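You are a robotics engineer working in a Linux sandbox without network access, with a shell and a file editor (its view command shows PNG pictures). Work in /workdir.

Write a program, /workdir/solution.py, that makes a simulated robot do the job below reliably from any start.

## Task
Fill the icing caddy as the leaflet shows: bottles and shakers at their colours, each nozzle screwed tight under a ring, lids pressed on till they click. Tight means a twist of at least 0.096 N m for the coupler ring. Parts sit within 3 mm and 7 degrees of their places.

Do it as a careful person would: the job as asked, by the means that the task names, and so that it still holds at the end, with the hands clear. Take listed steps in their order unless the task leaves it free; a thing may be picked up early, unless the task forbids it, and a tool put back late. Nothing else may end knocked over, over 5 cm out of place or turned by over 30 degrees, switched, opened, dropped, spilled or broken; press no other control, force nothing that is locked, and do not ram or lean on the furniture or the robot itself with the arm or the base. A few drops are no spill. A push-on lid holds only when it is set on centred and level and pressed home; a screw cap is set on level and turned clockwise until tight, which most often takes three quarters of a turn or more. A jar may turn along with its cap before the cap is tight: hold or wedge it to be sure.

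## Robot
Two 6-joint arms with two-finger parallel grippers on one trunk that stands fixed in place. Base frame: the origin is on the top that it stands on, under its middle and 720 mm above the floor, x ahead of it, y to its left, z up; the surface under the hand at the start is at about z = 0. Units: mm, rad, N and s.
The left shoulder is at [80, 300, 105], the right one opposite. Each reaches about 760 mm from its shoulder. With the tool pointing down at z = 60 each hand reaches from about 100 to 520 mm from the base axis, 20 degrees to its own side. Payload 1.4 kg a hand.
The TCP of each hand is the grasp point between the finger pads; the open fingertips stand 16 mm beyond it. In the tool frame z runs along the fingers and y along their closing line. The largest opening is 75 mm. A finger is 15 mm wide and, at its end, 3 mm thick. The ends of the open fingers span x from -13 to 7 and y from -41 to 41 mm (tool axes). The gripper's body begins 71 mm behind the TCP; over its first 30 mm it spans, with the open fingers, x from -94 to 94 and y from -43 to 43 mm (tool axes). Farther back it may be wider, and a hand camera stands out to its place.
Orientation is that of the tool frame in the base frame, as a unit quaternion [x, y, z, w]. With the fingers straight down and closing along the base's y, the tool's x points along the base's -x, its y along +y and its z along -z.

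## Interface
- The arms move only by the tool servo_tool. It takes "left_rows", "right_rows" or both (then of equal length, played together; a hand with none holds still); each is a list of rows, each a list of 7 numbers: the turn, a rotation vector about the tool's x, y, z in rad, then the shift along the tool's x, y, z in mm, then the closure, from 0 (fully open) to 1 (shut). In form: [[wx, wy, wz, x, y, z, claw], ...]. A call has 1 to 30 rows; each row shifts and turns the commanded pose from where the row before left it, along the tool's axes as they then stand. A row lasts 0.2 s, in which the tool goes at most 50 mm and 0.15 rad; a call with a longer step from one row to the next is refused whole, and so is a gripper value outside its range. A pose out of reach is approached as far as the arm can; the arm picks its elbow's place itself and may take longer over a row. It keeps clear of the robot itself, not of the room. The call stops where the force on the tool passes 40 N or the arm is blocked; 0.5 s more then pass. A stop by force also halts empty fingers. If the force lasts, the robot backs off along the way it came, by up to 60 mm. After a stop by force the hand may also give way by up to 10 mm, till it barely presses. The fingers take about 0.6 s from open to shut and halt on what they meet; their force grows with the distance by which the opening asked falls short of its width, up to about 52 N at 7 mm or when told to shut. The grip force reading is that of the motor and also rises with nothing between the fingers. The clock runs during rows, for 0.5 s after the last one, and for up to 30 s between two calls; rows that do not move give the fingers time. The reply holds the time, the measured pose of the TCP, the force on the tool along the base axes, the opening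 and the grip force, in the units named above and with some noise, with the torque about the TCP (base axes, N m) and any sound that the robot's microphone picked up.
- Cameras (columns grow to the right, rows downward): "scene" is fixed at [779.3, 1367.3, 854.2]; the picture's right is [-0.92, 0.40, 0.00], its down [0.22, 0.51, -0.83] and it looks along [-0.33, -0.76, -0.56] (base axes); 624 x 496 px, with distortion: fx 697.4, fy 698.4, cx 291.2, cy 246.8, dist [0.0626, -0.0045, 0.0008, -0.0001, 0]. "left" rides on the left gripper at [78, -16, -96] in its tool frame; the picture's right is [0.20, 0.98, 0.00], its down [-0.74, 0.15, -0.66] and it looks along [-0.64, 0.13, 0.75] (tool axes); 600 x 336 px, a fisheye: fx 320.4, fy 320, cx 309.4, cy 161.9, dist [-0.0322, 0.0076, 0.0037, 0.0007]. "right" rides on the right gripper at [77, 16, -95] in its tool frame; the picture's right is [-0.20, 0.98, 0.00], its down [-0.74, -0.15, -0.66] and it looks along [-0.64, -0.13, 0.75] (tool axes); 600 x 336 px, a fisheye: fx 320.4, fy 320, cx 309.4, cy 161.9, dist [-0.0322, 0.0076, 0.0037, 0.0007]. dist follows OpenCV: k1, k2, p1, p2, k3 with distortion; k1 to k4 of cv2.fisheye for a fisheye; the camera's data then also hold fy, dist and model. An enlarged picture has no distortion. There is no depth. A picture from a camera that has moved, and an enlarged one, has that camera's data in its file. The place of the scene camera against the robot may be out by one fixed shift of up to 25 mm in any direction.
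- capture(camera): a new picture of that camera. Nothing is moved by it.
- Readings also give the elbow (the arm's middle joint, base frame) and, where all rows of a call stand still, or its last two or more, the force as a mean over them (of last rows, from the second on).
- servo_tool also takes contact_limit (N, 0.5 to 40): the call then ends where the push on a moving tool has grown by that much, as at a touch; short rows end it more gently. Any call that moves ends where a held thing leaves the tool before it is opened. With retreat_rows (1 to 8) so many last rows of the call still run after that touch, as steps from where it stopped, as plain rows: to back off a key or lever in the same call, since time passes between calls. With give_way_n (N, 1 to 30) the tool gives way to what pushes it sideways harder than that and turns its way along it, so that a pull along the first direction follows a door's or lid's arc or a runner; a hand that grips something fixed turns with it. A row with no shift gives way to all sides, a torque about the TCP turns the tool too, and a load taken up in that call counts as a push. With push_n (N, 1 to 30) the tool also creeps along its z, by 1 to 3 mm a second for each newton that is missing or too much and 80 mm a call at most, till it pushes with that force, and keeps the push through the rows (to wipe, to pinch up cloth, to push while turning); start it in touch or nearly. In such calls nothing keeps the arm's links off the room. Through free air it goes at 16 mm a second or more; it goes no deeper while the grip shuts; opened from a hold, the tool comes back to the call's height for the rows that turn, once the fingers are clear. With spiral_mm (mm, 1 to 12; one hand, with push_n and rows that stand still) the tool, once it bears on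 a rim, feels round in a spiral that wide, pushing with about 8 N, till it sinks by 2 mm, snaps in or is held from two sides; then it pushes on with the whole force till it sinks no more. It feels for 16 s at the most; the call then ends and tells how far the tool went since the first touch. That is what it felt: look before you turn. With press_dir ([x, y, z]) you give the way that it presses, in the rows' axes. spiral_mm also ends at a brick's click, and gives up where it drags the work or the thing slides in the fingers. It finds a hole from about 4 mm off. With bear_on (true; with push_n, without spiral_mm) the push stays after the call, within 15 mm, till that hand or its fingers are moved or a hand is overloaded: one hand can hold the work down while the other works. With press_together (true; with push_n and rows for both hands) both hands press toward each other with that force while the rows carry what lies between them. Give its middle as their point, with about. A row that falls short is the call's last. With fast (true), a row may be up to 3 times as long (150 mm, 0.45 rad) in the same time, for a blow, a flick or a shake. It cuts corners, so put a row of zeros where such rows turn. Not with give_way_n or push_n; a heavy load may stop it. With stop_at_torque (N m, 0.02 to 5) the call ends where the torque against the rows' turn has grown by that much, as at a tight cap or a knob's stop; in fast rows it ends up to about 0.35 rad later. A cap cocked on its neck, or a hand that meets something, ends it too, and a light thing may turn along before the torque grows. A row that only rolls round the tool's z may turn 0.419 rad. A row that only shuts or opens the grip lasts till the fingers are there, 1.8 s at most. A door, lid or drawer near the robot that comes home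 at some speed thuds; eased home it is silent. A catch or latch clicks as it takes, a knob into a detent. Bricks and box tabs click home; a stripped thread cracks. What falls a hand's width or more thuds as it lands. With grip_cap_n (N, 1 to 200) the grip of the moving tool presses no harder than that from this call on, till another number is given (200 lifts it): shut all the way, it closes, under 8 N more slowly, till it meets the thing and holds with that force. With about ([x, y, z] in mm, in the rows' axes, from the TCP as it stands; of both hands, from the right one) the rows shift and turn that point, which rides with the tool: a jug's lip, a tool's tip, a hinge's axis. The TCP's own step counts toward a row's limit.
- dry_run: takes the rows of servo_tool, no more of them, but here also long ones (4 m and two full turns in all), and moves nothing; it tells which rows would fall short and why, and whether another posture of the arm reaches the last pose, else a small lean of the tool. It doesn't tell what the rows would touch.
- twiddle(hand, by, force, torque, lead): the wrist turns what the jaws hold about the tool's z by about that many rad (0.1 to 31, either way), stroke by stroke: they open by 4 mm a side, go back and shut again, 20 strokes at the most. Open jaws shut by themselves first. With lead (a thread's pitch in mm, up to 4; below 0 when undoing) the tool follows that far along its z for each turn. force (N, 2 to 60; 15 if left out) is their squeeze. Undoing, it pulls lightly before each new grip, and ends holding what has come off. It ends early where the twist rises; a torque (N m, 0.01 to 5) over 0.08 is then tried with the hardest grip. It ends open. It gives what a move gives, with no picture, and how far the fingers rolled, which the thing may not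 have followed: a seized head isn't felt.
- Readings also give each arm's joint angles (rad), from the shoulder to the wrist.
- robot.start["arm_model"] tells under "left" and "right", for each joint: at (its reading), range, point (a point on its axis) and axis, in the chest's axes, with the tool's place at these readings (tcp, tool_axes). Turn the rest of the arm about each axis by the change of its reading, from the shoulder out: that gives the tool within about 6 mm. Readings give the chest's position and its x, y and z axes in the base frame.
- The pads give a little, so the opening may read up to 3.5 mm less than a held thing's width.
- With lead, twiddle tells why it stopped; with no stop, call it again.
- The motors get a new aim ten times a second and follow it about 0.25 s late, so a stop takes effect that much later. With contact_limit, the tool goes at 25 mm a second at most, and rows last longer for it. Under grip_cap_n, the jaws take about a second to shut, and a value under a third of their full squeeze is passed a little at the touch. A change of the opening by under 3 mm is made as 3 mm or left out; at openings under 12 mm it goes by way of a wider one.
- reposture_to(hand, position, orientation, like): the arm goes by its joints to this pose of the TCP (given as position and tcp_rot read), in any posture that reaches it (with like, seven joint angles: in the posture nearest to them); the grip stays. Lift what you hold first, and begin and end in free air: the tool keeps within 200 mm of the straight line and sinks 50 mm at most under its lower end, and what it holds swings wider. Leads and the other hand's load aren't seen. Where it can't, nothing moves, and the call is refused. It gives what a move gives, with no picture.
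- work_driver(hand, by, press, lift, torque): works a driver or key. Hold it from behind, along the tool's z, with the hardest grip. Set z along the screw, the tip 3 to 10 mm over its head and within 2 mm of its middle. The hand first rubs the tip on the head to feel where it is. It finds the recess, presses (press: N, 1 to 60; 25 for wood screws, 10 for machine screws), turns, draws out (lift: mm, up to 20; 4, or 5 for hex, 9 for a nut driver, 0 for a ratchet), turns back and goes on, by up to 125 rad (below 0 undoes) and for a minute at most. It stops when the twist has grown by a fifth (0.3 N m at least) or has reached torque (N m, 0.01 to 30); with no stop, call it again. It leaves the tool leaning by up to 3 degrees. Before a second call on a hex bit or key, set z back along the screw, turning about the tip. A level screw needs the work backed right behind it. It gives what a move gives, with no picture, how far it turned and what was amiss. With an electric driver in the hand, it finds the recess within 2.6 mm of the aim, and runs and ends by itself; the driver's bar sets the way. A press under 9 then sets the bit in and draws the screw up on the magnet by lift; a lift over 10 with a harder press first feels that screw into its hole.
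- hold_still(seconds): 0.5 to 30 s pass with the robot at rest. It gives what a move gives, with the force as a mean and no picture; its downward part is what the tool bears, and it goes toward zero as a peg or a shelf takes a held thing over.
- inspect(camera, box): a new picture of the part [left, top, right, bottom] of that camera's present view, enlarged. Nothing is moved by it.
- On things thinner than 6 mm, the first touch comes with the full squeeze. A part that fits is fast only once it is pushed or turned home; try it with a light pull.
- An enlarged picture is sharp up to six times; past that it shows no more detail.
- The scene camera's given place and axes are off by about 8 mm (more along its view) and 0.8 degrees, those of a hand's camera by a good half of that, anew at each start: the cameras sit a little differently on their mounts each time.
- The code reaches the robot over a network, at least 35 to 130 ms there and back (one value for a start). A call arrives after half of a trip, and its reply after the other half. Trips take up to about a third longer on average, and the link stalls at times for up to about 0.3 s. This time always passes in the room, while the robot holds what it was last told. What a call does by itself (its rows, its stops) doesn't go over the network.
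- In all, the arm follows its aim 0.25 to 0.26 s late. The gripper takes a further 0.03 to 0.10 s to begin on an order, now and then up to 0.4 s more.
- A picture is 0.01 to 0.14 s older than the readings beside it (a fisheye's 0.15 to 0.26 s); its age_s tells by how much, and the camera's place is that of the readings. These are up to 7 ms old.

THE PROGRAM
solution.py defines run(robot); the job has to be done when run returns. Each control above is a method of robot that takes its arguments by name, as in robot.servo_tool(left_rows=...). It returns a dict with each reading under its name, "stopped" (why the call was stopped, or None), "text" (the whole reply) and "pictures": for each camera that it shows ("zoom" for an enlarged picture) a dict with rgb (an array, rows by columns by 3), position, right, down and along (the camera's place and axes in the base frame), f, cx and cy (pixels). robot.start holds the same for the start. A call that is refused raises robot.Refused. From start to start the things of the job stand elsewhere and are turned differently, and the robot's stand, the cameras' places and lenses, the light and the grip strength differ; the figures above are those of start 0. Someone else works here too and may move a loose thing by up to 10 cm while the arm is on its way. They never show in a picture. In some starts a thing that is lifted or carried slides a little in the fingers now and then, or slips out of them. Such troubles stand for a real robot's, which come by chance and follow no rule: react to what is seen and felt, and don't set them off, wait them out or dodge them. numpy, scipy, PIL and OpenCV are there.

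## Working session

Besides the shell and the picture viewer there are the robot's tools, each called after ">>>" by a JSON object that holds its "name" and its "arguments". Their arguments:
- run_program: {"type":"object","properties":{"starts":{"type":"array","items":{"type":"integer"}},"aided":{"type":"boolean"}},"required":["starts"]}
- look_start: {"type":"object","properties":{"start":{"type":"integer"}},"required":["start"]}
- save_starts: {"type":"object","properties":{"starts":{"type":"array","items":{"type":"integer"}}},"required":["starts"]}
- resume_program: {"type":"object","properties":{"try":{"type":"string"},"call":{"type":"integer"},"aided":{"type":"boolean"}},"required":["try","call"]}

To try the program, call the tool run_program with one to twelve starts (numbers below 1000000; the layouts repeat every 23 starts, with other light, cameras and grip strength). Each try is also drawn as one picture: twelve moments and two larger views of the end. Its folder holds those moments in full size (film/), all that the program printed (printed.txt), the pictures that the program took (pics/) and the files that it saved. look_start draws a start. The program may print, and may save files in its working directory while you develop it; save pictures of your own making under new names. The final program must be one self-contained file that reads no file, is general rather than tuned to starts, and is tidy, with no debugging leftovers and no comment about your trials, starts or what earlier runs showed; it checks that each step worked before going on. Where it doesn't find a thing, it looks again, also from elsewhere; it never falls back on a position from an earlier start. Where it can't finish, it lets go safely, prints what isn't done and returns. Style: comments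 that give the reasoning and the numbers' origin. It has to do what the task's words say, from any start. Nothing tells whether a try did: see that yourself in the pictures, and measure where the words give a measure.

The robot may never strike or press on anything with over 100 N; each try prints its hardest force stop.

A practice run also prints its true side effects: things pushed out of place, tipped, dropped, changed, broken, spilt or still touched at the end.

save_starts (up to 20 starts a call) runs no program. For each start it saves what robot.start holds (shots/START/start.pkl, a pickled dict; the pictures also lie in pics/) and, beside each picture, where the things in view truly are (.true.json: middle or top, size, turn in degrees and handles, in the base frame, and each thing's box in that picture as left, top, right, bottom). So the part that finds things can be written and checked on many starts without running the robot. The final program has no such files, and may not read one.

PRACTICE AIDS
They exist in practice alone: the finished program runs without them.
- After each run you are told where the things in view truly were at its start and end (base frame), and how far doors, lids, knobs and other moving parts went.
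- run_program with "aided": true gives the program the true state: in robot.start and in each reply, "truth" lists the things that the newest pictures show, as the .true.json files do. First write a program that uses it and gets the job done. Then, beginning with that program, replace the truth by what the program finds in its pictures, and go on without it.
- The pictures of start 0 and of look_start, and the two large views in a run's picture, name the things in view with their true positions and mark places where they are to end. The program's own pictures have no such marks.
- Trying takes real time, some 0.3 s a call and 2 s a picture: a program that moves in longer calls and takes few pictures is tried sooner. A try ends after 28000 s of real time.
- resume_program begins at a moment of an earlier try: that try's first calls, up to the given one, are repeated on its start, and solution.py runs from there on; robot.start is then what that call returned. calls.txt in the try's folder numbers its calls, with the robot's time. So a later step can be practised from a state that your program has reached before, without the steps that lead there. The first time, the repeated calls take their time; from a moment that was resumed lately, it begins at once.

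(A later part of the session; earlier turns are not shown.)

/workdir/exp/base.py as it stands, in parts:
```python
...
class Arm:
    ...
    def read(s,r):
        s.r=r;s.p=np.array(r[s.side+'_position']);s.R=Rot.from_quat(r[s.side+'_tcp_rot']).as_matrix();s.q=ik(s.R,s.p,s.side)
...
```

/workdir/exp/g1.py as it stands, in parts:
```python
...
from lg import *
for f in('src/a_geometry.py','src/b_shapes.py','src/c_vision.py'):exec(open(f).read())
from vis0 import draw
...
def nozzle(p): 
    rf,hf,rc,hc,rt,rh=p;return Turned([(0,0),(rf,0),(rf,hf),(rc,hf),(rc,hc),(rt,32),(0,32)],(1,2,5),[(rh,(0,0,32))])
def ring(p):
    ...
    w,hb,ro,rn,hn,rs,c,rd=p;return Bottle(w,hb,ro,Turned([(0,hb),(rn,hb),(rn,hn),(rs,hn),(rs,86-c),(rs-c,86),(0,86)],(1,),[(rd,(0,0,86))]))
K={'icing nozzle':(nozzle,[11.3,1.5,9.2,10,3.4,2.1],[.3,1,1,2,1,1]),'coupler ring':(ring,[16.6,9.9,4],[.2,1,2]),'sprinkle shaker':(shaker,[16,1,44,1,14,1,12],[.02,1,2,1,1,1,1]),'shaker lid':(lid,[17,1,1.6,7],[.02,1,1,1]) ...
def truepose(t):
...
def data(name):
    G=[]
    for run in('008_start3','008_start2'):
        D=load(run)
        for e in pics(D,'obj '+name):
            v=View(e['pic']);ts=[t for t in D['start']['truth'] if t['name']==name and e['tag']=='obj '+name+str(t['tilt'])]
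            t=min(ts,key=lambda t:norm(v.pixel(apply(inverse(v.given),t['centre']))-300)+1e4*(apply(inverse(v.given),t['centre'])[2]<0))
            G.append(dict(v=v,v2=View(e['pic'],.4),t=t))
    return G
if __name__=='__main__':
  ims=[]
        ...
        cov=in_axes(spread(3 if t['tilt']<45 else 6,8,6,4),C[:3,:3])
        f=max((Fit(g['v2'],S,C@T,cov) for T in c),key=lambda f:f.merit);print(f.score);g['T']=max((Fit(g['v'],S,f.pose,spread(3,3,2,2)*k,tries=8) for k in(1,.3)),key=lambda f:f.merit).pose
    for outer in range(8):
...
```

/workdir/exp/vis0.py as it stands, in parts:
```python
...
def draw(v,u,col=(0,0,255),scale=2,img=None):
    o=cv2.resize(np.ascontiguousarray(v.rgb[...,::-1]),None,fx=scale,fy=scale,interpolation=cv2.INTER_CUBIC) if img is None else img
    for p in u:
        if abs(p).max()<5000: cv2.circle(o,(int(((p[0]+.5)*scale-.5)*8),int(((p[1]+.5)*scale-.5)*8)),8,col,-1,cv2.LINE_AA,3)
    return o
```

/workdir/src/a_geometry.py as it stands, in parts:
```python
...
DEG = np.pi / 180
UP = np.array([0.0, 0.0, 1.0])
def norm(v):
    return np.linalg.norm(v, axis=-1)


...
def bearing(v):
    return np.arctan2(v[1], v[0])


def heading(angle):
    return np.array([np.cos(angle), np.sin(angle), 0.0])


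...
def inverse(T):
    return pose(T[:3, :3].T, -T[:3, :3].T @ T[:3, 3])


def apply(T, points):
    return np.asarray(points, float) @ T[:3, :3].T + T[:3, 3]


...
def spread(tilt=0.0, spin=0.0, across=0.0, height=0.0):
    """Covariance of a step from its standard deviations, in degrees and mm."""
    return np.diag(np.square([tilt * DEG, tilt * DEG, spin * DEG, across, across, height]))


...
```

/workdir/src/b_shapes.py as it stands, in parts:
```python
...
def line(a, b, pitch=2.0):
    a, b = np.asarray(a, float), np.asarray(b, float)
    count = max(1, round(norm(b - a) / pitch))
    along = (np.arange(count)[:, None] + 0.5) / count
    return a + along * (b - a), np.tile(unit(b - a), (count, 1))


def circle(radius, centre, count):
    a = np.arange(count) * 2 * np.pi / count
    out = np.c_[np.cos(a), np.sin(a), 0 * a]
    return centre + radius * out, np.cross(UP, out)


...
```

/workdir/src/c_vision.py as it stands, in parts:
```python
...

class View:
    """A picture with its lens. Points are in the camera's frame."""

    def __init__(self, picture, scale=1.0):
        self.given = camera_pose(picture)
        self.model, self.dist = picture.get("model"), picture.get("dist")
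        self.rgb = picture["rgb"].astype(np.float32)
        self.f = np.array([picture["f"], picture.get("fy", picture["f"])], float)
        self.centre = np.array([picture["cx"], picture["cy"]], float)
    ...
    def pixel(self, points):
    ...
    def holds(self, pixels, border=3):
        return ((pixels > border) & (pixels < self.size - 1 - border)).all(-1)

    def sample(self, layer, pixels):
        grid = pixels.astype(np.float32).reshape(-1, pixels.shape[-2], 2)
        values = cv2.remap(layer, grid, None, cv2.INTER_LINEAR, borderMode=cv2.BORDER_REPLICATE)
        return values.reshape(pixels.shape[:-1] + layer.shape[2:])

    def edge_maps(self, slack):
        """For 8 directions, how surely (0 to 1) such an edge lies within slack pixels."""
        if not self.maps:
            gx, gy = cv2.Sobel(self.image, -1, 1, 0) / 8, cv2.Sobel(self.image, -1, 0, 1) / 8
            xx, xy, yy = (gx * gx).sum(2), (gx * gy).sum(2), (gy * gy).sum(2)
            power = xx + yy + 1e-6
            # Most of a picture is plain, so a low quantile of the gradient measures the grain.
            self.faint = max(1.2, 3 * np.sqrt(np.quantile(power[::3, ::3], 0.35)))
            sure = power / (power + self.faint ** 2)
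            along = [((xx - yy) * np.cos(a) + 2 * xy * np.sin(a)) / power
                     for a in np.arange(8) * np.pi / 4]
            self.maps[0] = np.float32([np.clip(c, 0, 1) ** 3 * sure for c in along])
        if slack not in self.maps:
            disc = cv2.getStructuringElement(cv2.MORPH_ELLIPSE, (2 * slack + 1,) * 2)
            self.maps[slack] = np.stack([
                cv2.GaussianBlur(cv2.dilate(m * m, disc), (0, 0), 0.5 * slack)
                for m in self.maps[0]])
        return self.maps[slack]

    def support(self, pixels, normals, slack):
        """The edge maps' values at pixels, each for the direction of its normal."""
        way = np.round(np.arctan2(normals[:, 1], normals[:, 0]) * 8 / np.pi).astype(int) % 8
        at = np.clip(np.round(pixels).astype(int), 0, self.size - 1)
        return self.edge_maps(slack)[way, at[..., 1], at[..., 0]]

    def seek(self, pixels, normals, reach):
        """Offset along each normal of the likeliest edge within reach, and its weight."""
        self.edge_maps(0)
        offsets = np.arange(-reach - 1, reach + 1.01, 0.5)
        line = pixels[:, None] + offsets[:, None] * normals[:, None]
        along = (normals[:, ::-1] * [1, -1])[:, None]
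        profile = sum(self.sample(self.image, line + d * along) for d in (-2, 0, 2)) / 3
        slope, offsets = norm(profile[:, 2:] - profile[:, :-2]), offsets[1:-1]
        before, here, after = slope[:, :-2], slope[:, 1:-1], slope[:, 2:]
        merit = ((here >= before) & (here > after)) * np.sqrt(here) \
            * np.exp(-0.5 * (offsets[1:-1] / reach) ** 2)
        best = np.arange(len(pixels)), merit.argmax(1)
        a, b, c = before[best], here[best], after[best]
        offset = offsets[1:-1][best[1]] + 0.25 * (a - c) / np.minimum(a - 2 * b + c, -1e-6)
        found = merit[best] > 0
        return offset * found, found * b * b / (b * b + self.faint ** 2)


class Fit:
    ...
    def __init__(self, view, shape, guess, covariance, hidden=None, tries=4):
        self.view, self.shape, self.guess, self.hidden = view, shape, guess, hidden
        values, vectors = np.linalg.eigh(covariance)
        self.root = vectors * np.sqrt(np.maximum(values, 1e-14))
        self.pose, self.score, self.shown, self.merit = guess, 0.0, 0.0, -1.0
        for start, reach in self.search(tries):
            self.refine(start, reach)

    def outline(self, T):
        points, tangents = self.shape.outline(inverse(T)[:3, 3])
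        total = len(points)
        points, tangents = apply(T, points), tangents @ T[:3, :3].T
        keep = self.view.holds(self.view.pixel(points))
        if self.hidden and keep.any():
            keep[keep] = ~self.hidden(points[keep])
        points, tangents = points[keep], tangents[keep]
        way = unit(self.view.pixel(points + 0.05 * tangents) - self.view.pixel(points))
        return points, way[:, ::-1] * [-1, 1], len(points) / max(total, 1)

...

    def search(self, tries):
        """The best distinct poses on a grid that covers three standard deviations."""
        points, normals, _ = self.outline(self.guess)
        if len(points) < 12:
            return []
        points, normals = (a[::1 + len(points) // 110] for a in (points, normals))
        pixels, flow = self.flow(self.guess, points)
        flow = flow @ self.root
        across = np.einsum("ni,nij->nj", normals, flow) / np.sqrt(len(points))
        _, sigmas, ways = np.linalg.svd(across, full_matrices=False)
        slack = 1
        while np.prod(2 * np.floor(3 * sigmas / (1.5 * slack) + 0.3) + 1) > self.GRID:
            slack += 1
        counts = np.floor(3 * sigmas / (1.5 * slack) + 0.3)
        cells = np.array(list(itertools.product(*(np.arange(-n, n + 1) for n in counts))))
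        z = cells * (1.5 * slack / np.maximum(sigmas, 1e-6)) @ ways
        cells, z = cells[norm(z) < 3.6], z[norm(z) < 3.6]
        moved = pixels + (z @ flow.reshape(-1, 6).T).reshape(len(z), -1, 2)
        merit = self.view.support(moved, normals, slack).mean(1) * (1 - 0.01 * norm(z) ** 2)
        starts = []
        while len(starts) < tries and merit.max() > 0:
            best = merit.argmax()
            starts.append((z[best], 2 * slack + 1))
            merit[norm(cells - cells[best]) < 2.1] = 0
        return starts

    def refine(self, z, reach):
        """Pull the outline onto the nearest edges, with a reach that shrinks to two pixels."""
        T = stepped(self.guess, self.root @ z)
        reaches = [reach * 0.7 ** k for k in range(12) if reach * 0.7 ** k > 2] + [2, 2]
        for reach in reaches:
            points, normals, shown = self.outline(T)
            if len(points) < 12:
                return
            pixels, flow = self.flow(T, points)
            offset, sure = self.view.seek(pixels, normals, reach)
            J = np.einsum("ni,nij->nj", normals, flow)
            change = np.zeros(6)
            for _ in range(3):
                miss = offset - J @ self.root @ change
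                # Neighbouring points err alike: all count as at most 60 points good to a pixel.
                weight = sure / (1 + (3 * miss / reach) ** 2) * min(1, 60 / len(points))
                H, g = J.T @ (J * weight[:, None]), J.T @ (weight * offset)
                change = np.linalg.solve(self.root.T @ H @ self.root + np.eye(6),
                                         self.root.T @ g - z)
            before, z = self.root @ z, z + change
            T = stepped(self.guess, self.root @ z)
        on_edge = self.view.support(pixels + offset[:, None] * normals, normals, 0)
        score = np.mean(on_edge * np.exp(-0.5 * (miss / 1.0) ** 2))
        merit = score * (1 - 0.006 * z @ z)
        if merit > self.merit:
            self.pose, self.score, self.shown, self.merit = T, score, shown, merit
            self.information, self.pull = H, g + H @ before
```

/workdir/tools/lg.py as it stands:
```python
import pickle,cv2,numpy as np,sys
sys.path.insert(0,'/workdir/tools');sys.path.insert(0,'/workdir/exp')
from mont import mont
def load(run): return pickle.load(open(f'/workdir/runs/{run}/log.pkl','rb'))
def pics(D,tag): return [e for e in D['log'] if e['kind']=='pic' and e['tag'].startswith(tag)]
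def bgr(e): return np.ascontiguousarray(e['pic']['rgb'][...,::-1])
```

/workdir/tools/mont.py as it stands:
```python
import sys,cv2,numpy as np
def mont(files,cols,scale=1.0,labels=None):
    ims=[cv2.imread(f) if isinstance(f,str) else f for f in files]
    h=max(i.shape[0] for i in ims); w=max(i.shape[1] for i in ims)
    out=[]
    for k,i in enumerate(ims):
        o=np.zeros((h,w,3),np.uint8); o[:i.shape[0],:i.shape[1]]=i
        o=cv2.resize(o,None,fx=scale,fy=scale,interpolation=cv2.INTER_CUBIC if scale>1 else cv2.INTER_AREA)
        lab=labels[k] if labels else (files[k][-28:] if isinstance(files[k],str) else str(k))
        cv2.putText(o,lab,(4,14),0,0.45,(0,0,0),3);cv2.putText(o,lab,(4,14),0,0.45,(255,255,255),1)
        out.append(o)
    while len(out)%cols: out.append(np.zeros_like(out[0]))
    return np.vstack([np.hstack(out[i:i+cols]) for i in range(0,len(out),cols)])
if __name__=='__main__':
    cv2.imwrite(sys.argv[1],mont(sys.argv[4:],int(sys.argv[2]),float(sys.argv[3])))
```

View /workdir/v/a.png

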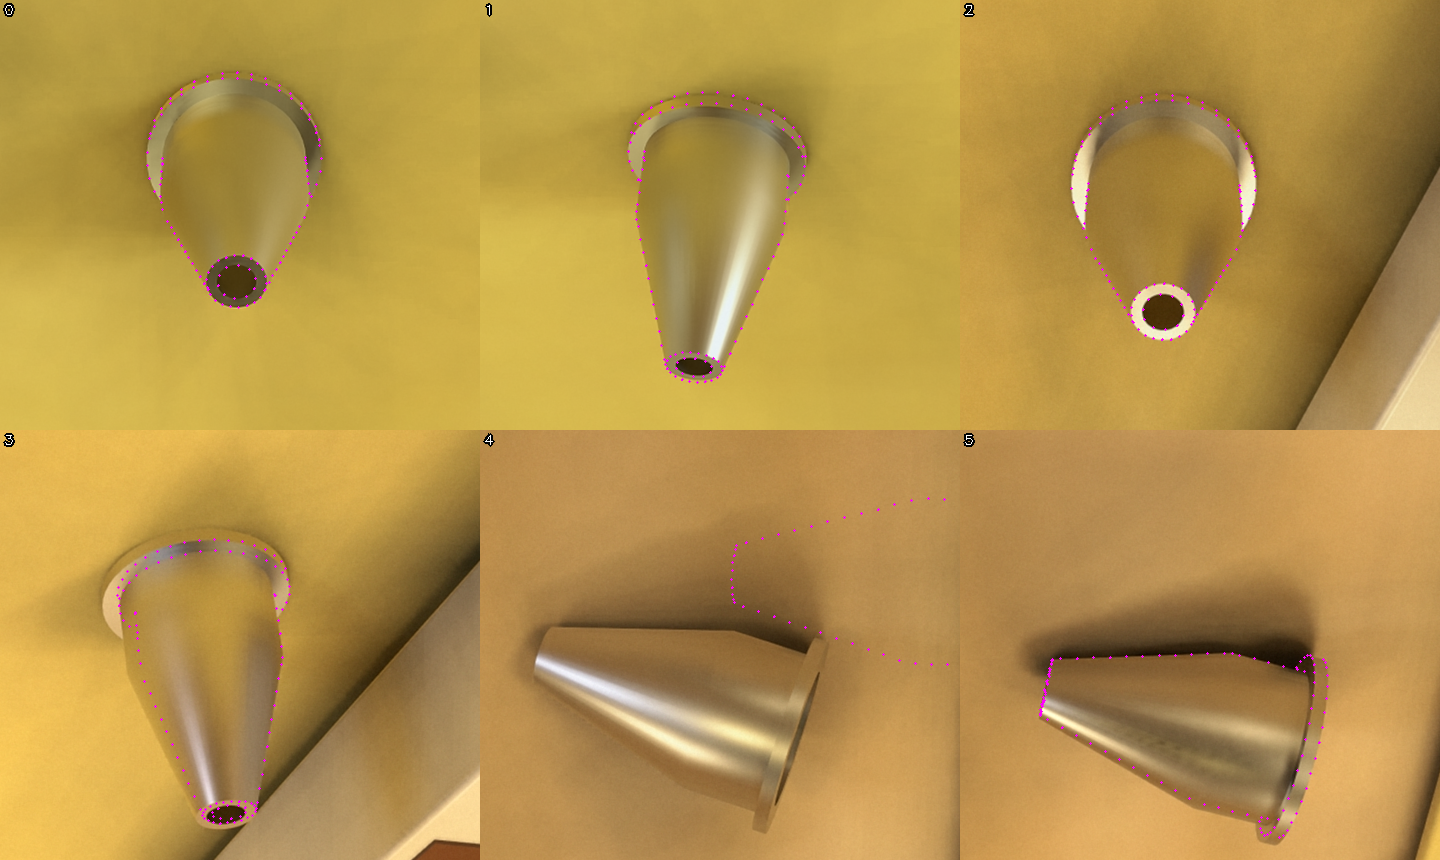

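```bash
cd /workdir; cat > exp/g2.py <<'E'
exec(open('exp/g1.py').read().split("if __name__")[0])
import time
G=data('icing nozzle');ims=[]
def kern(a,s=.9,L=2.5):
    y,x=np.mgrid[-6:7,-6:7];n=x*np.cos(a)+y*np.sin(a);t=-x*np.sin(a)+y*np.cos(a)
    g=lambda s:n*np.exp(-.5*(n/s)**2-.5*(t/L)**2)
    a_,b_=g(s),g(2*s);k=a_/(a_*n).sum()-b_/(b_*n).sum()
    return (k/(k*(n>0)).sum()).astype(np.float32)
for g in (G[1],G[3],G[4],G[5]):
    v=View(g['v'].rgb is None or dict(rgb=g['v'].rgb,f=1,cx=0,cy=0,right=[1,0,0],down=[0,1,0],along=[0,0,1],position=[0,0,0]),.7)
    old=v.edge_maps(0).max(0)
    t=time.time();I=100*np.log(v.rgb+40)
    R=np.stack([np.sqrt((cv2.filter2D(I,-1,kern(a))**2).sum(2)) for a in np.arange(8)*np.pi/8]);n=np.median(R[:,::3,::3]);print(n,time.time()-t,v.faint)
    s=R**2/(R**2+(4*n)**2);s=s*(R/R.max(0))**2
    for m in(old,s.max(0)):ims.append(cv2.cvtColor((m*255).astype(np.uint8),cv2.COLOR_GRAY2BGR)[50:370,20:370])
cv2.imwrite('v/a.png',mont(ims,4,1))
E
python3 exp/g2.py
```

```text
0.3703559 0.2505331039428711 1.2
0.84554774 0.2467055320739746 1.6563475
0.84433293 0.2439589500427246 1.5627189
0.8239074 0.2527492046356201 1.4851459
```

View /workdir/v/a.png

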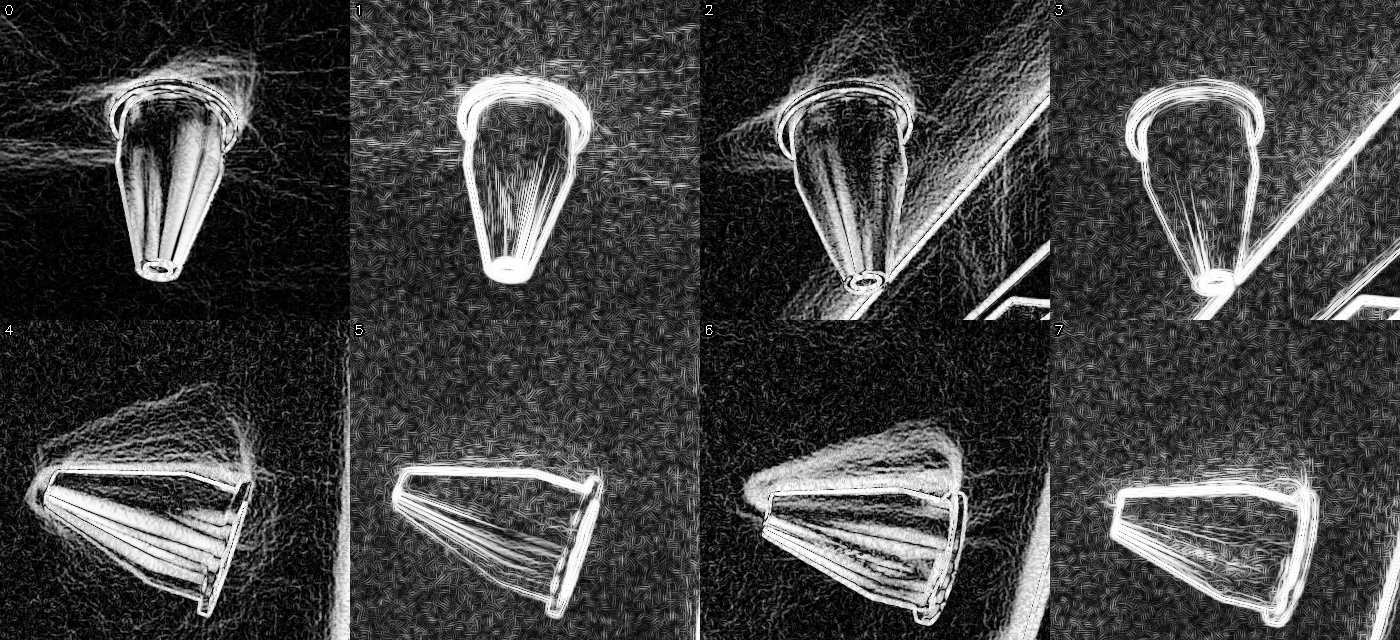

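```bash
cd /workdir; python3 - <<'E'
s=open('src/c_vision.py').read()
a=s.index("    def edge_maps(self, slack):");b=s.index("    def support(")
s=s[:a]+'''    def edge_maps(self, slack):
        """For 8 directions, how surely (0 to 1) such an edge lies within slack pixels."""
        if not self.maps:
            gx, gy = cv2.Sobel(self.image, -1, 1, 0) / 8, cv2.Sobel(self.image, -1, 0, 1) / 8
            xx, xy, yy = (cv2.transform(a, np.ones((1, 3))) for a in (gx * gx, gx * gy, gy * gy))
            power = xx + yy + 1e-6
            # Shadows and highlights have wide slopes; only a narrow crest of slope is an edge.
            crest = cv2.morphologyEx(np.sqrt(power), cv2.MORPH_TOPHAT, disc(2))
            # Most of a picture is plain, so a low quantile of the slope measures the grain.
            self.faint = max(0.8, 2.2 * np.sqrt(np.quantile(power[::3, ::3], 0.35)))
            self.sure = crest ** 2 / (crest ** 2 + np.float32(self.faint) ** 2)
            twice_cos, twice_sin = (xx - yy) / power, 2 * xy / power
            along = [np.maximum(twice_cos * c + twice_sin * s, 0)
                     for c, s, _ in np.float32([heading(k * np.pi / 4) for k in range(8)])]
            self.maps[0] = np.stack([a * a * a * self.sure for a in along])
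        if slack not in self.maps:
            self.maps[slack] = np.stack([
                cv2.blur(cv2.dilate(m, disc(slack - 1)), (2 * slack + 1,) * 2) if slack > 1 else
                cv2.GaussianBlur(m, (3, 3), 0) for m in self.maps[0]])
        return self.maps[slack]

'''+s[b:]
s=s.replace('''class View:''','''def disc(radius):
    return cv2.getStructuringElement(cv2.MORPH_ELLIPSE, (2 * radius + 1,) * 2)


class View:''')
s=s.replace('''        merit = ((here >= before) & (here > after)) * np.sqrt(here) \\
            * np.exp(-0.5 * (offsets[1:-1] / reach) ** 2)
''','''        sure = self.sample(self.sure, line[:, 2:-2])
        merit = ((here >= before) & (here > after)) * sure * here ** 0.25 \\
            * np.exp(-0.5 * (offsets[1:-1] / reach) ** 2)
''').replace("return offset * found, found * b * b / (b * b + self.faint ** 2)","return offset * found, found * sure[best]")
a=s.index("    def search(self, tries):");b=s.index("    def refine(")
s=s[:a]+'''    def search(self, tries):
        """The best distinct poses within three standard deviations, from coarse to fine."""
        points, normals, _ = self.outline(self.guess)
        if len(points) < 12:
            return []
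        points, normals = (a[::1 + len(points) // 110] for a in (points, normals))
        pixels, flow = self.flow(self.guess, points)
        across = np.einsum("ni,nij->nj", normals, flow @ self.root) / np.sqrt(len(points))
        _, sigmas, ways = np.linalg.svd(across, full_matrices=False)  # pixels per deviation
        flow = (flow @ self.root @ ways.T).reshape(-1, 6).T
        sigmas = np.maximum(sigmas, 1e-6)
        for slack in (1, 2, 3, 5, 8, 12, 18, 27):
            counts = np.floor(3 * sigmas / (1.3 * slack) + 0.3)
            if np.prod(2 * counts + 1) < 2 * self.GRID:
                break
        z = np.array(list(itertools.product(*(np.arange(-n, n + 1) for n in counts))))
        z = z * 1.3 * slack / sigmas
        z = z[norm(z) < 3.6]
        scatter = np.random.default_rng(0).normal(size=(40, 6)) * np.arange(40).clip(0, 1)[:, None]
        for slack in [s for s in (27, 18, 12, 8, 5, 3, 2, 1) if s <= slack]:
            moved = pixels + (z @ flow).reshape(len(z), -1, 2)
            merit = self.view.support(moved, normals, slack).mean(1) * (1 - 0.008 * norm(z) ** 2)
            best = []
            while len(best) < (tries if slack == 1 else 30) and merit.max() > 0:
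                best.append(z[merit.argmax()])
                merit[norm((z - best[-1]) * sigmas) < max(slack, 2)] = 0
            if not best:
                return []
            z = (np.array(best)[:, None] + scatter * np.minimum(0.4 * slack / sigmas, 0.6))
            z = z.reshape(-1, 6)
        return [b @ ways for b in best]

'''+s[b:]
s=s.replace('''        for start, reach in self.search(tries):
            self.refine(start, reach)''','''        for start in self.search(tries):
            self.refine(start)''').replace("def refine(self, z, reach):","def refine(self, z):").replace('''        reaches = [reach * 0.7 ** k for k in range(12) if reach * 0.7 ** k > 2] + [2, 2]
        for reach in reaches:''','''        for reach in (5, 3, 2, 2):''')
s=s.replace("""        keep = self.view.holds(self.view.pixel(points))""","""        keep = self.view.holds(self.view.pixel(points))""")
s=s.replace("merit = score * (1 - 0.006 * z @ z)","merit = score * shown ** 0.25 * (1 - 0.006 * z @ z)")
s=s.replace("""        return self.edge_maps(slack)[way, at[..., 1], at[..., 0]]""","""        return self.edge_maps(slack).take((way * self.size[1] + at[..., 1]) * self.size[0] + at[..., 0])""")
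open('src/c_vision.py','w').write(s)
s=open('exp/g1.py').read()
s=s.replace("(1,2,5),[(rh","(1,2,3,5),[(rh").replace("[11.3,1.5,9.2,10,3.4,2.1]","[11.7,1.6,9.6,10.5,3.55,2.25]").replace("View(e['pic'],.4)","View(e['pic'],.55)").replace("spread(3,3,2,2)*k,tries=8) for k in(1,.3)","spread(1,1,1,1)*k,tries=3) for k in(1,)")
open('exp/g1.py','w').write(s)
E
time python3 exp/g1.py nozzle
```

```text
0.7112330784811979
0.6540183703513992
0.6804006860988051
0.6460468621346014
0.5255633550807236
0.5617936771245599
icing nozzle [11.77  1.68  9.68 10.97  3.59  2.29] [0.03 0.03 0.02 0.09 0.02 0.02] [0.78 0.72 0.68 0.67 0.52 0.68]
    [ 1.1  -3.68 -4.5 ] 2.6 0
    [ 7.43 -3.84  0.83] 2.4 0
    [-7.34 -0.33  7.69] 1.6 0
    [-7.46 -0.31  6.61] 2.3 0
    [-8.41 -0.06  8.78] 104.0 105
    [-6.74  0.7   8.43] 104.1 105
real	0m7.645s
user	0m7.853s
sys	0m0.768s
```

View /workdir/v/a.png

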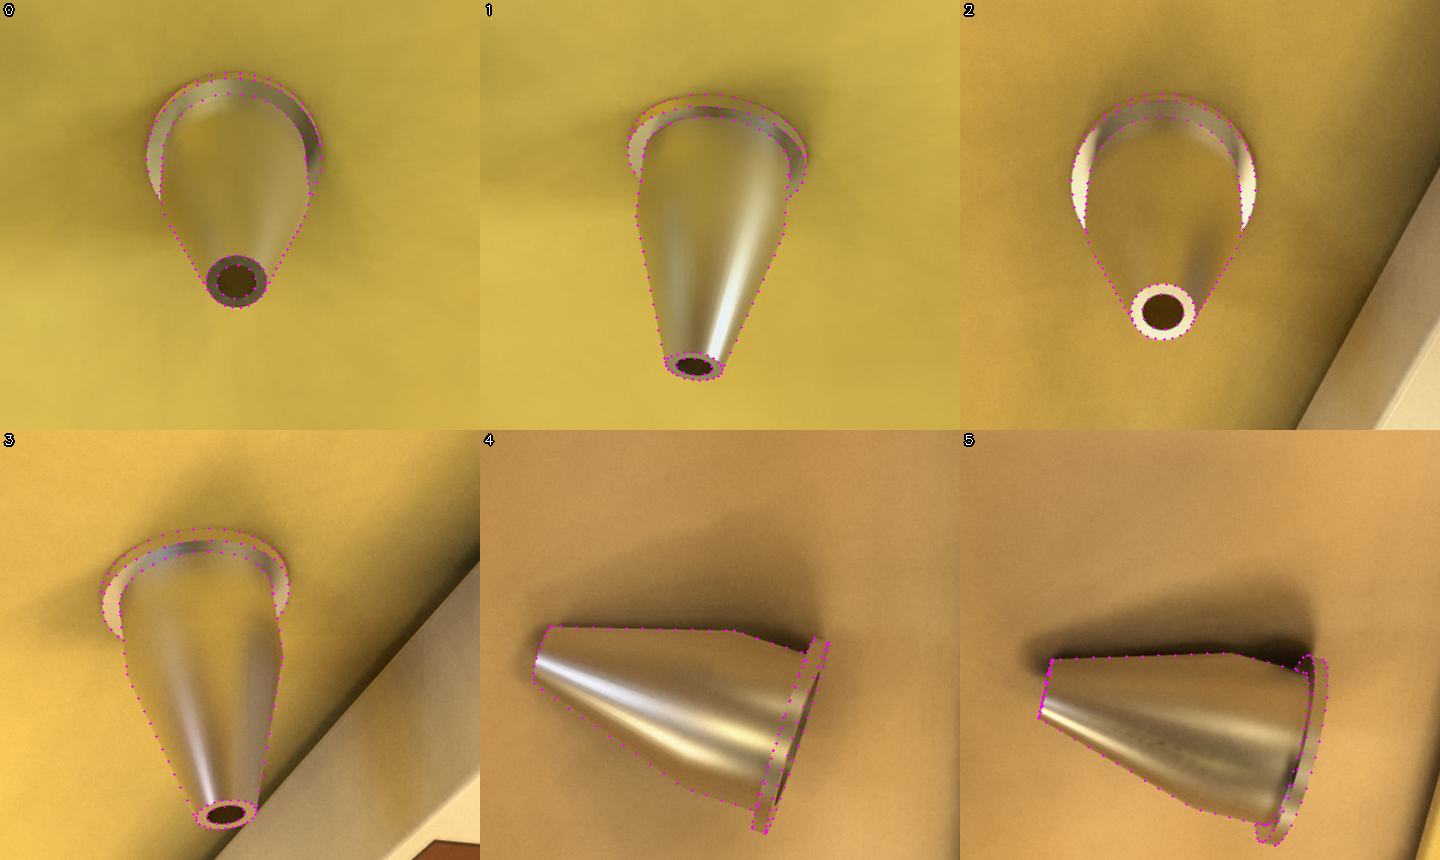

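```bash
cd /workdir; python3 exp/g1.py | grep -v "^   " | grep -v "^0"; cat exp/a3.py exp/a4.py | cut -c1-260; python3 - <<'E'
import pickle,numpy as np
for s in (0,2,5):
    st=pickle.load(open(f'shots/{s}/start.pkl','rb'))
    if s==0: print(st['arm_model']['left'])
    print(st['chest position'],[j['point'] for j in st['arm_model']['left']['joints']][:1] if 'joints' in st['arm_model']['left'] else '')
for s in range(23):
    st=pickle.load(open(f'shots/{s}/start.pkl','rb'));c=st['pictures']['scene']
    p=np.array(c['position']);a=np.array(c['along']);print(s,np.round(p-a*p[2]/a[2])[:2],end='; ')
E
```

```text
icing nozzle [11.77  1.68  9.68 10.97  3.59  2.29] [0.03 0.03 0.02 0.09 0.02 0.02] [0.78 0.72 0.68 0.67 0.52 0.68]
coupler ring [17.08 10.44  4.04] [0.05 0.03 0.03] [0.62 0.65 0.57 0.6 ]
sprinkle shaker [15.98  1.1  43.81  1.13 13.96  2.39 11.56] [0.02 0.15 0.03 0.15 0.03 0.07 0.04] [0.77 0.73 0.75 0.7 ]
shaker lid [16.98  1.37  1.65  7.11] [0.02 0.07 0.01 0.02] [0.87 0.84 0.79]
icing bottle [39.99 61.91  3.71 12.29 77.48  7.87  1.54  4.99] [0.02 0.09 0.23 0.04 0.08 0.04 0.1  0.03] [0.84 0.76 0.74 0.75]
import sys;sys.path.insert(0,'tools');sys.path.insert(0,'exp')
from a1 import *
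OUT=pickle.load(open('exp/a2.pkl','rb'))
def mount(st,side):
    p=st['pictures'][side];m=st['arm_model'][side];R=np.array(m['tool_axes']).T;v=View(p)
    U,_,Vt=np.linalg.svd(R);R=U@Vt
    return R.T@v.R,R.T@(v.p-np.array(m['tcp'])-[0,0,105])
for run,res in OUT.items():
    side='right' if run.endswith('2') else 'left';st=load(run)['start'];MR,Mp=mount(st,side)
    print(run,Mp)
    for j,r in enumerate(res):
        c=r['cam'];U,_,Vt=np.linalg.svd(np.c_[c['right'],c['down'],c['along']]);Rc=U@Vt;Rt=Rc@MR.T;pt=c['position']-Rt@Mp
        r['q']=ik(Rt,pt,side);r['Rt']=Rt;r['pt']=pt;rd=r['e']['r']
        r['qc']=ik(r['e']['cR'],r['e']['cp'],side);r['qj']=canon(rd[side+'_joint angles'],side)
        Rw=Rc@r['R'];tw=Rc@r['t']+c['position']
        if j<26 and run.endswith('3'):print(j,'q',r['q'],'qj-q',(r['qj']-r['q'])*1000,'dp',pt-rd[side+'_position'],'caddy',tw,np.degrees(Rw[:2,2]),np.degrees(np.arctan2(Rw[1,0],Rw[0,0])).round(1))
    OUT[run]=dict(res=res,MR=MR,Mp=Mp,side=side)
pickle.dump(OUT,open('exp/a3.pkl','wb'))
import sys;sys.path.insert(0,'tools');sys.path.insert(0,'exp')
from a1 import *
OUT=pickle.load(open('exp/a3.pkl','rb'))
def grav(q,side):
    # gravity torques (N m) about joints from rough point masses
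    def U(q):
        f=q[1]+q[2]+q[3];g=q[1]+q[2]-.24;R,p=fk(q,side)
        e=L1*np.cos(q[1]);w=e+L2*np.cos(g);w5=w+L3*np.cos(f)
        return 9.81e-3*(1.47*e*.5+0.98*(e+(w-e)*.5)+.47*(w+(w5-w)*.8)+.4*w5+.5*((p+R@[-40,0,-95])[2]-105))
    return np.array([-(U(q+1e-4*x)-U(q))/1e-4 for x in np.eye(6)])
for run,O in OUT.items():
    res=O['res'];side=O['side'];print('=====',run)
    for j,r in enumerate(res): r['g']=grav(r['q'],side);r['dir']=np.sign(r['qc']-r['q']);r['mv']=np.tanh((r['q']-res[j-1]['q'])/.01) if j else np.zeros(6)
    def resid(x,mode,show=False):
        out=[];W=[]
        for r in res[1:27]:
            q=r['q']+x[:6]
            if 'g' in mode:q=q+x[16:22]*r['g']
            if 'b' in mode:q=q+x[22:28]*r['mv']
            if 's' in mode:q=q+x[28:34]*(r['q']-res[0]['q'])
            R,p=fk(q,side);Rc=R@O['MR']@rotvec(x[6:9]);pc=p+R@(O['Mp']+x[9:12])
            Rw=Rz(x[15]);tw=x[12:15]
            # true camera by caddy
            Rm=Rw@r['R'].T;pm=tw-Rm@r['t']
            tcp=(O['MR']@rotvec(x[6:9])).T@-(O['Mp']+x[9:12])
            e=np.r_[np.degrees(rotlog(Rm@Rc.T)),(pm+Rm@tcp)-p];out.append(e)
        out=np.array(out)
        if show:return out
        return np.r_[(out/[.2,.2,.2,.7,.7,.7]).ravel(),x[:6]/.04,x[6:9]/.01,x[9:12]/4,(x[14]-30)/2,x[16:22]/.02,x[22:28]/.01,x[28:34]/.02]
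    r=res[0];c=r['cam'];Rc=np.c_[c['right'],c['down'],c['along']];Rw=Rc@r['R'];x0=np.zeros(34);x0[12:15]=Rc@r['t']+c['position'];x0[15]=np.arctan2(Rw[1,0],Rw[0,0])
    for mode in('','g','b','gb','gbs'):
        x=least_squares(resid,x0,args=(mode,)).x;o=resid(x,mode,True)
        print(mode,'rms',o.std(0),'off',np.degrees(x[:6]),'mount',np.degrees(x[6:9]),x[9:12],'caddy',x[12:15],np.degrees(x[15]).round(2))
        print('    g',np.degrees(x[16:22]),'b',np.degrees(x[22:28]),'s',x[28:34]*100)
    if run.endswith('3'):
        o=resid(least_squares(resid,x0,args=('gb',)).x,'gb',True)
        for r,e in zip(res[1:14],o):print(e,r['g'],r['mv'],(r['qc']-r['q'])*1000)
{'at': [0.01047, 0.4386, 0.0, 1.3371, 1.37427, 1.55858, 0.01623], 'range': [[-2.58309, 3.01942], [-1.53589, 2.05949], [0.0, 0.0], [0.03491, 3.05433], [-1.53589, 1.53589], [0.03491, 3.10669], [-2.05949, 2.05949]], 'point': [[60.0, 300.0, -40.9], [80.0, 299.8, 0.0], [80.0, 299.8, 0.0], [192.1, 298.6, 239.1], [444.2, 295.9, 248.0], [483.0, 295.5, 173.6], [443.2, 295.5, 138.7]], 'axis': [[0.0, 0.0, -1.0], [0.0106, 0.9999, 0.0], [0.0, 0.0, 0.0], [0.0106, 0.9999, 0.0], [0.0106, 0.9999, 0.0], [0.9999, -0.0106, -0.0083], [0.0084, 0.0121, 0.9999]], 'slides': [False, False, False, False, False, False, False], 'tcp': [398.1, 293.7, 8.1], 'tool_axes': [[-1.0, -0.0057, 0.0085], [-0.0058, 0.9999, -0.0121], [-0.0084, -0.0121, -0.9999]]}
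[0.1, -0.2, 105.1] 
[-0.2, -0.1, 104.9] 
[-0.0, 0.3, 105.0] 
0 [267. 203.]; 1 [340. 177.]; 2 [ 272. -280.]; 3 [324. 174.]; 4 [294. 276.]; 5 [447. 230.]; 6 [361. 164.]; 7 [ 273. -255.]; 8 [269. 257.]; 9 [278. 263.]; 10 [ 205. -233.]; 11 [366. 185.]; 12 [357. 208.]; 13 [327. 299.]; 14 [432. 214.]; 15 [262. 205.]; 16 [379. 349.]; 17 [436. 275.]; 18 [518. 212.]; 19 [ 196. -274.]; 20 [532. 135.]; 21 [345. 287.]; 22 [307. 195.]; 
```

```bash
cd /workdir; cat > exp/m1.py <<'E'
import sys;sys.path.insert(0,'tools')
from lg import *
for f in('src/a_geometry.py','src/b_shapes.py','src/c_vision.py'):exec(open(f).read())
from vis0 import draw
ims=[]
for s in (1,2,10,13,16,19):
    st=pickle.load(open(f'shots/{s}/start.pkl','rb'));v=View(st['pictures']['scene']);C=inverse(v.given)
    P=np.vstack([line((0,0,0),(0,0,600),25)[0],circle(50,UP*0,16)[0]]+[line((60,y,0),(60,y,105),15)[0] for y in(300,-300)]+[circle(60,np.array([60,y,0]),20)[0] for y in(300,-300)])
    ims.append(draw(v,v.pixel(apply(C,P)),(255,0,255),scale=1))
cv2.imwrite('v/a.png',mont(ims,3,.85))
import json
for side in (1,-1):
  R={}
  for s in range(23):
    if (s in(2,7,10,19))!=(side<0) or s==20: continue
    for t in pickle.load(open(f'shots/{s}/start.pkl','rb'))['truth']:
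        d=np.array(t['centre'])-[60,300*side,0];R.setdefault(t['name'],[]).append((norm(d[:2]),bearing(d)/DEG))
  for k,a in R.items():print(side,k,np.min(a,0).round(),np.max(a,0).round())
E
python3 exp/m1.py
```

```text
Traceback (most recent call last):
  File "/workdir/exp/m1.py", line 16, in <module>
    for t in pickle.load(open(f'shots/{s}/start.pkl','rb'))['truth']:
             ~~~~~~~~~~~~~~~~~~~~~~~~~~~~~~~~~~~~~~~~~~~~~~^^^^^^^^^
KeyError: 'truth'
```

View /workdir/v/a.png

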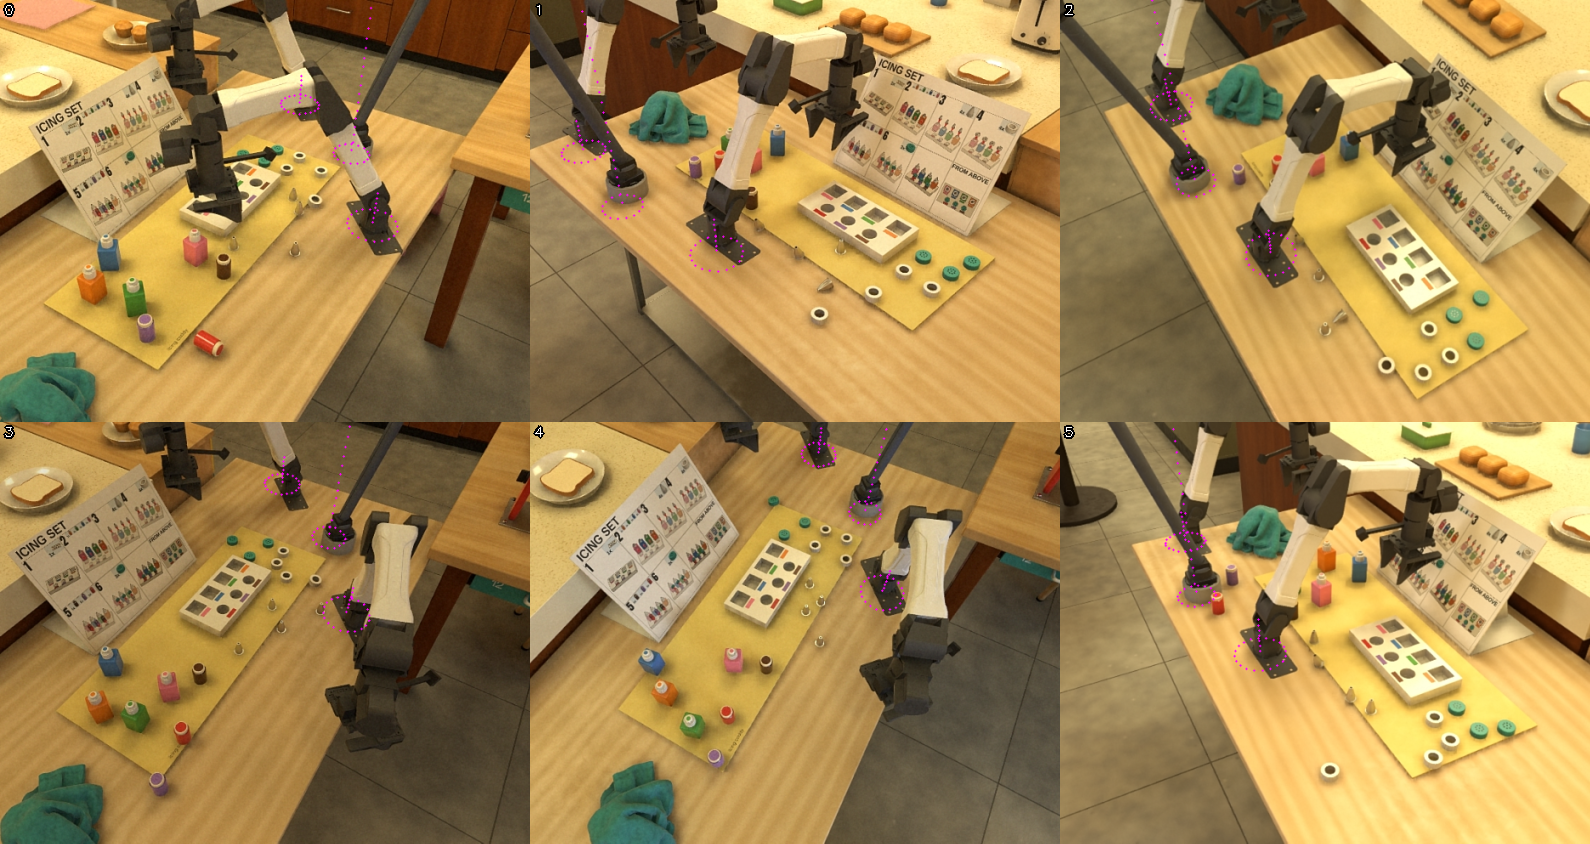

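```bash
cd /workdir; cat > tools/tr.py <<'E'
import json,glob
def truth(s):
    T=[]
    for f in sorted(glob.glob(f'/workdir/shots/{s%23}/pics/*.true.json'))[::-1]:
        for t in json.load(open(f))['things']:
            if not any(t['centre']==u['centre'] for u in T):T.append(t)
    return T
E
cat > exp/m1.py <<'E'
import sys;sys.path.insert(0,'tools')
from lg import *;from tr import truth
for f in('src/a_geometry.py','src/b_shapes.py','src/c_vision.py'):exec(open(f).read())
from vis0 import draw
ims=[]
for s in (2,7,10,13,16,19):
    st=pickle.load(open(f'shots/{s}/start.pkl','rb'));v=View(st['pictures']['scene']);C=inverse(v.given)
    T=truth(s)
    # shift the camera so that the truth boxes agree
    d=np.median([np.reshape(t['box'],(2,2)).mean(0)-v.pixel(apply(C,t['centre'])) for t in T if 'box' in t],0)
    P=np.vstack([line((0,0,60),(-250,0,600),25)[0],circle(43,UP*0,16)[0],circle(43,UP*40,16)[0]]+[line((60+x,y-100,0),(60+x,y+100,0),15)[0] for y in(300,-300) for x in(-36,36)])
    o=draw(v,v.pixel(apply(C,P))+d,(255,0,255),scale=2);u=(v.pixel(apply(C,[0,-100 if s in(2,7,10,19) else 100,100]))*2).astype(int);x=np.clip(u[0]-240,0,1248-480);y=np.clip(u[1]-240,0,992-480);ims.append(o[y:y+480,x:x+480])
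cv2.imwrite('v/a.png',mont(ims,3,1))
for side in (1,-1):
  R={}
  for s in range(23):
    if (s in(2,7,10,19))!=(side<0) or s==20: continue
    for t in truth(s):
        d=np.array(t['centre'])-[60,300*side,0];R.setdefault(t['name'],[]).append((norm(d[:2]),bearing(d)/DEG))
  for k,a in R.items():print(side,k,np.min(a,0).round(),np.max(a,0).round())
E
python3 exp/m1.py
```

```text
1 sprinkle shaker [307.   7.] [657.  47.]
1 icing bottle [437.   0.] [717.  24.]
1 icing nozzle [ 80. -51.] [378.  45.]
1 coupler ring [ 91. -90.] [330.  26.]
1 shaker lid [290. -59.] [381. -48.]
-1 sprinkle shaker [127.  15.] [315. 104.]
-1 icing bottle [230.  24.] [405.  49.]
-1 icing nozzle [ 77. -90.] [326. -12.]
-1 coupler ring [317. -96.] [484. -61.]
-1 shaker lid [454. -58.] [512. -54.]
```

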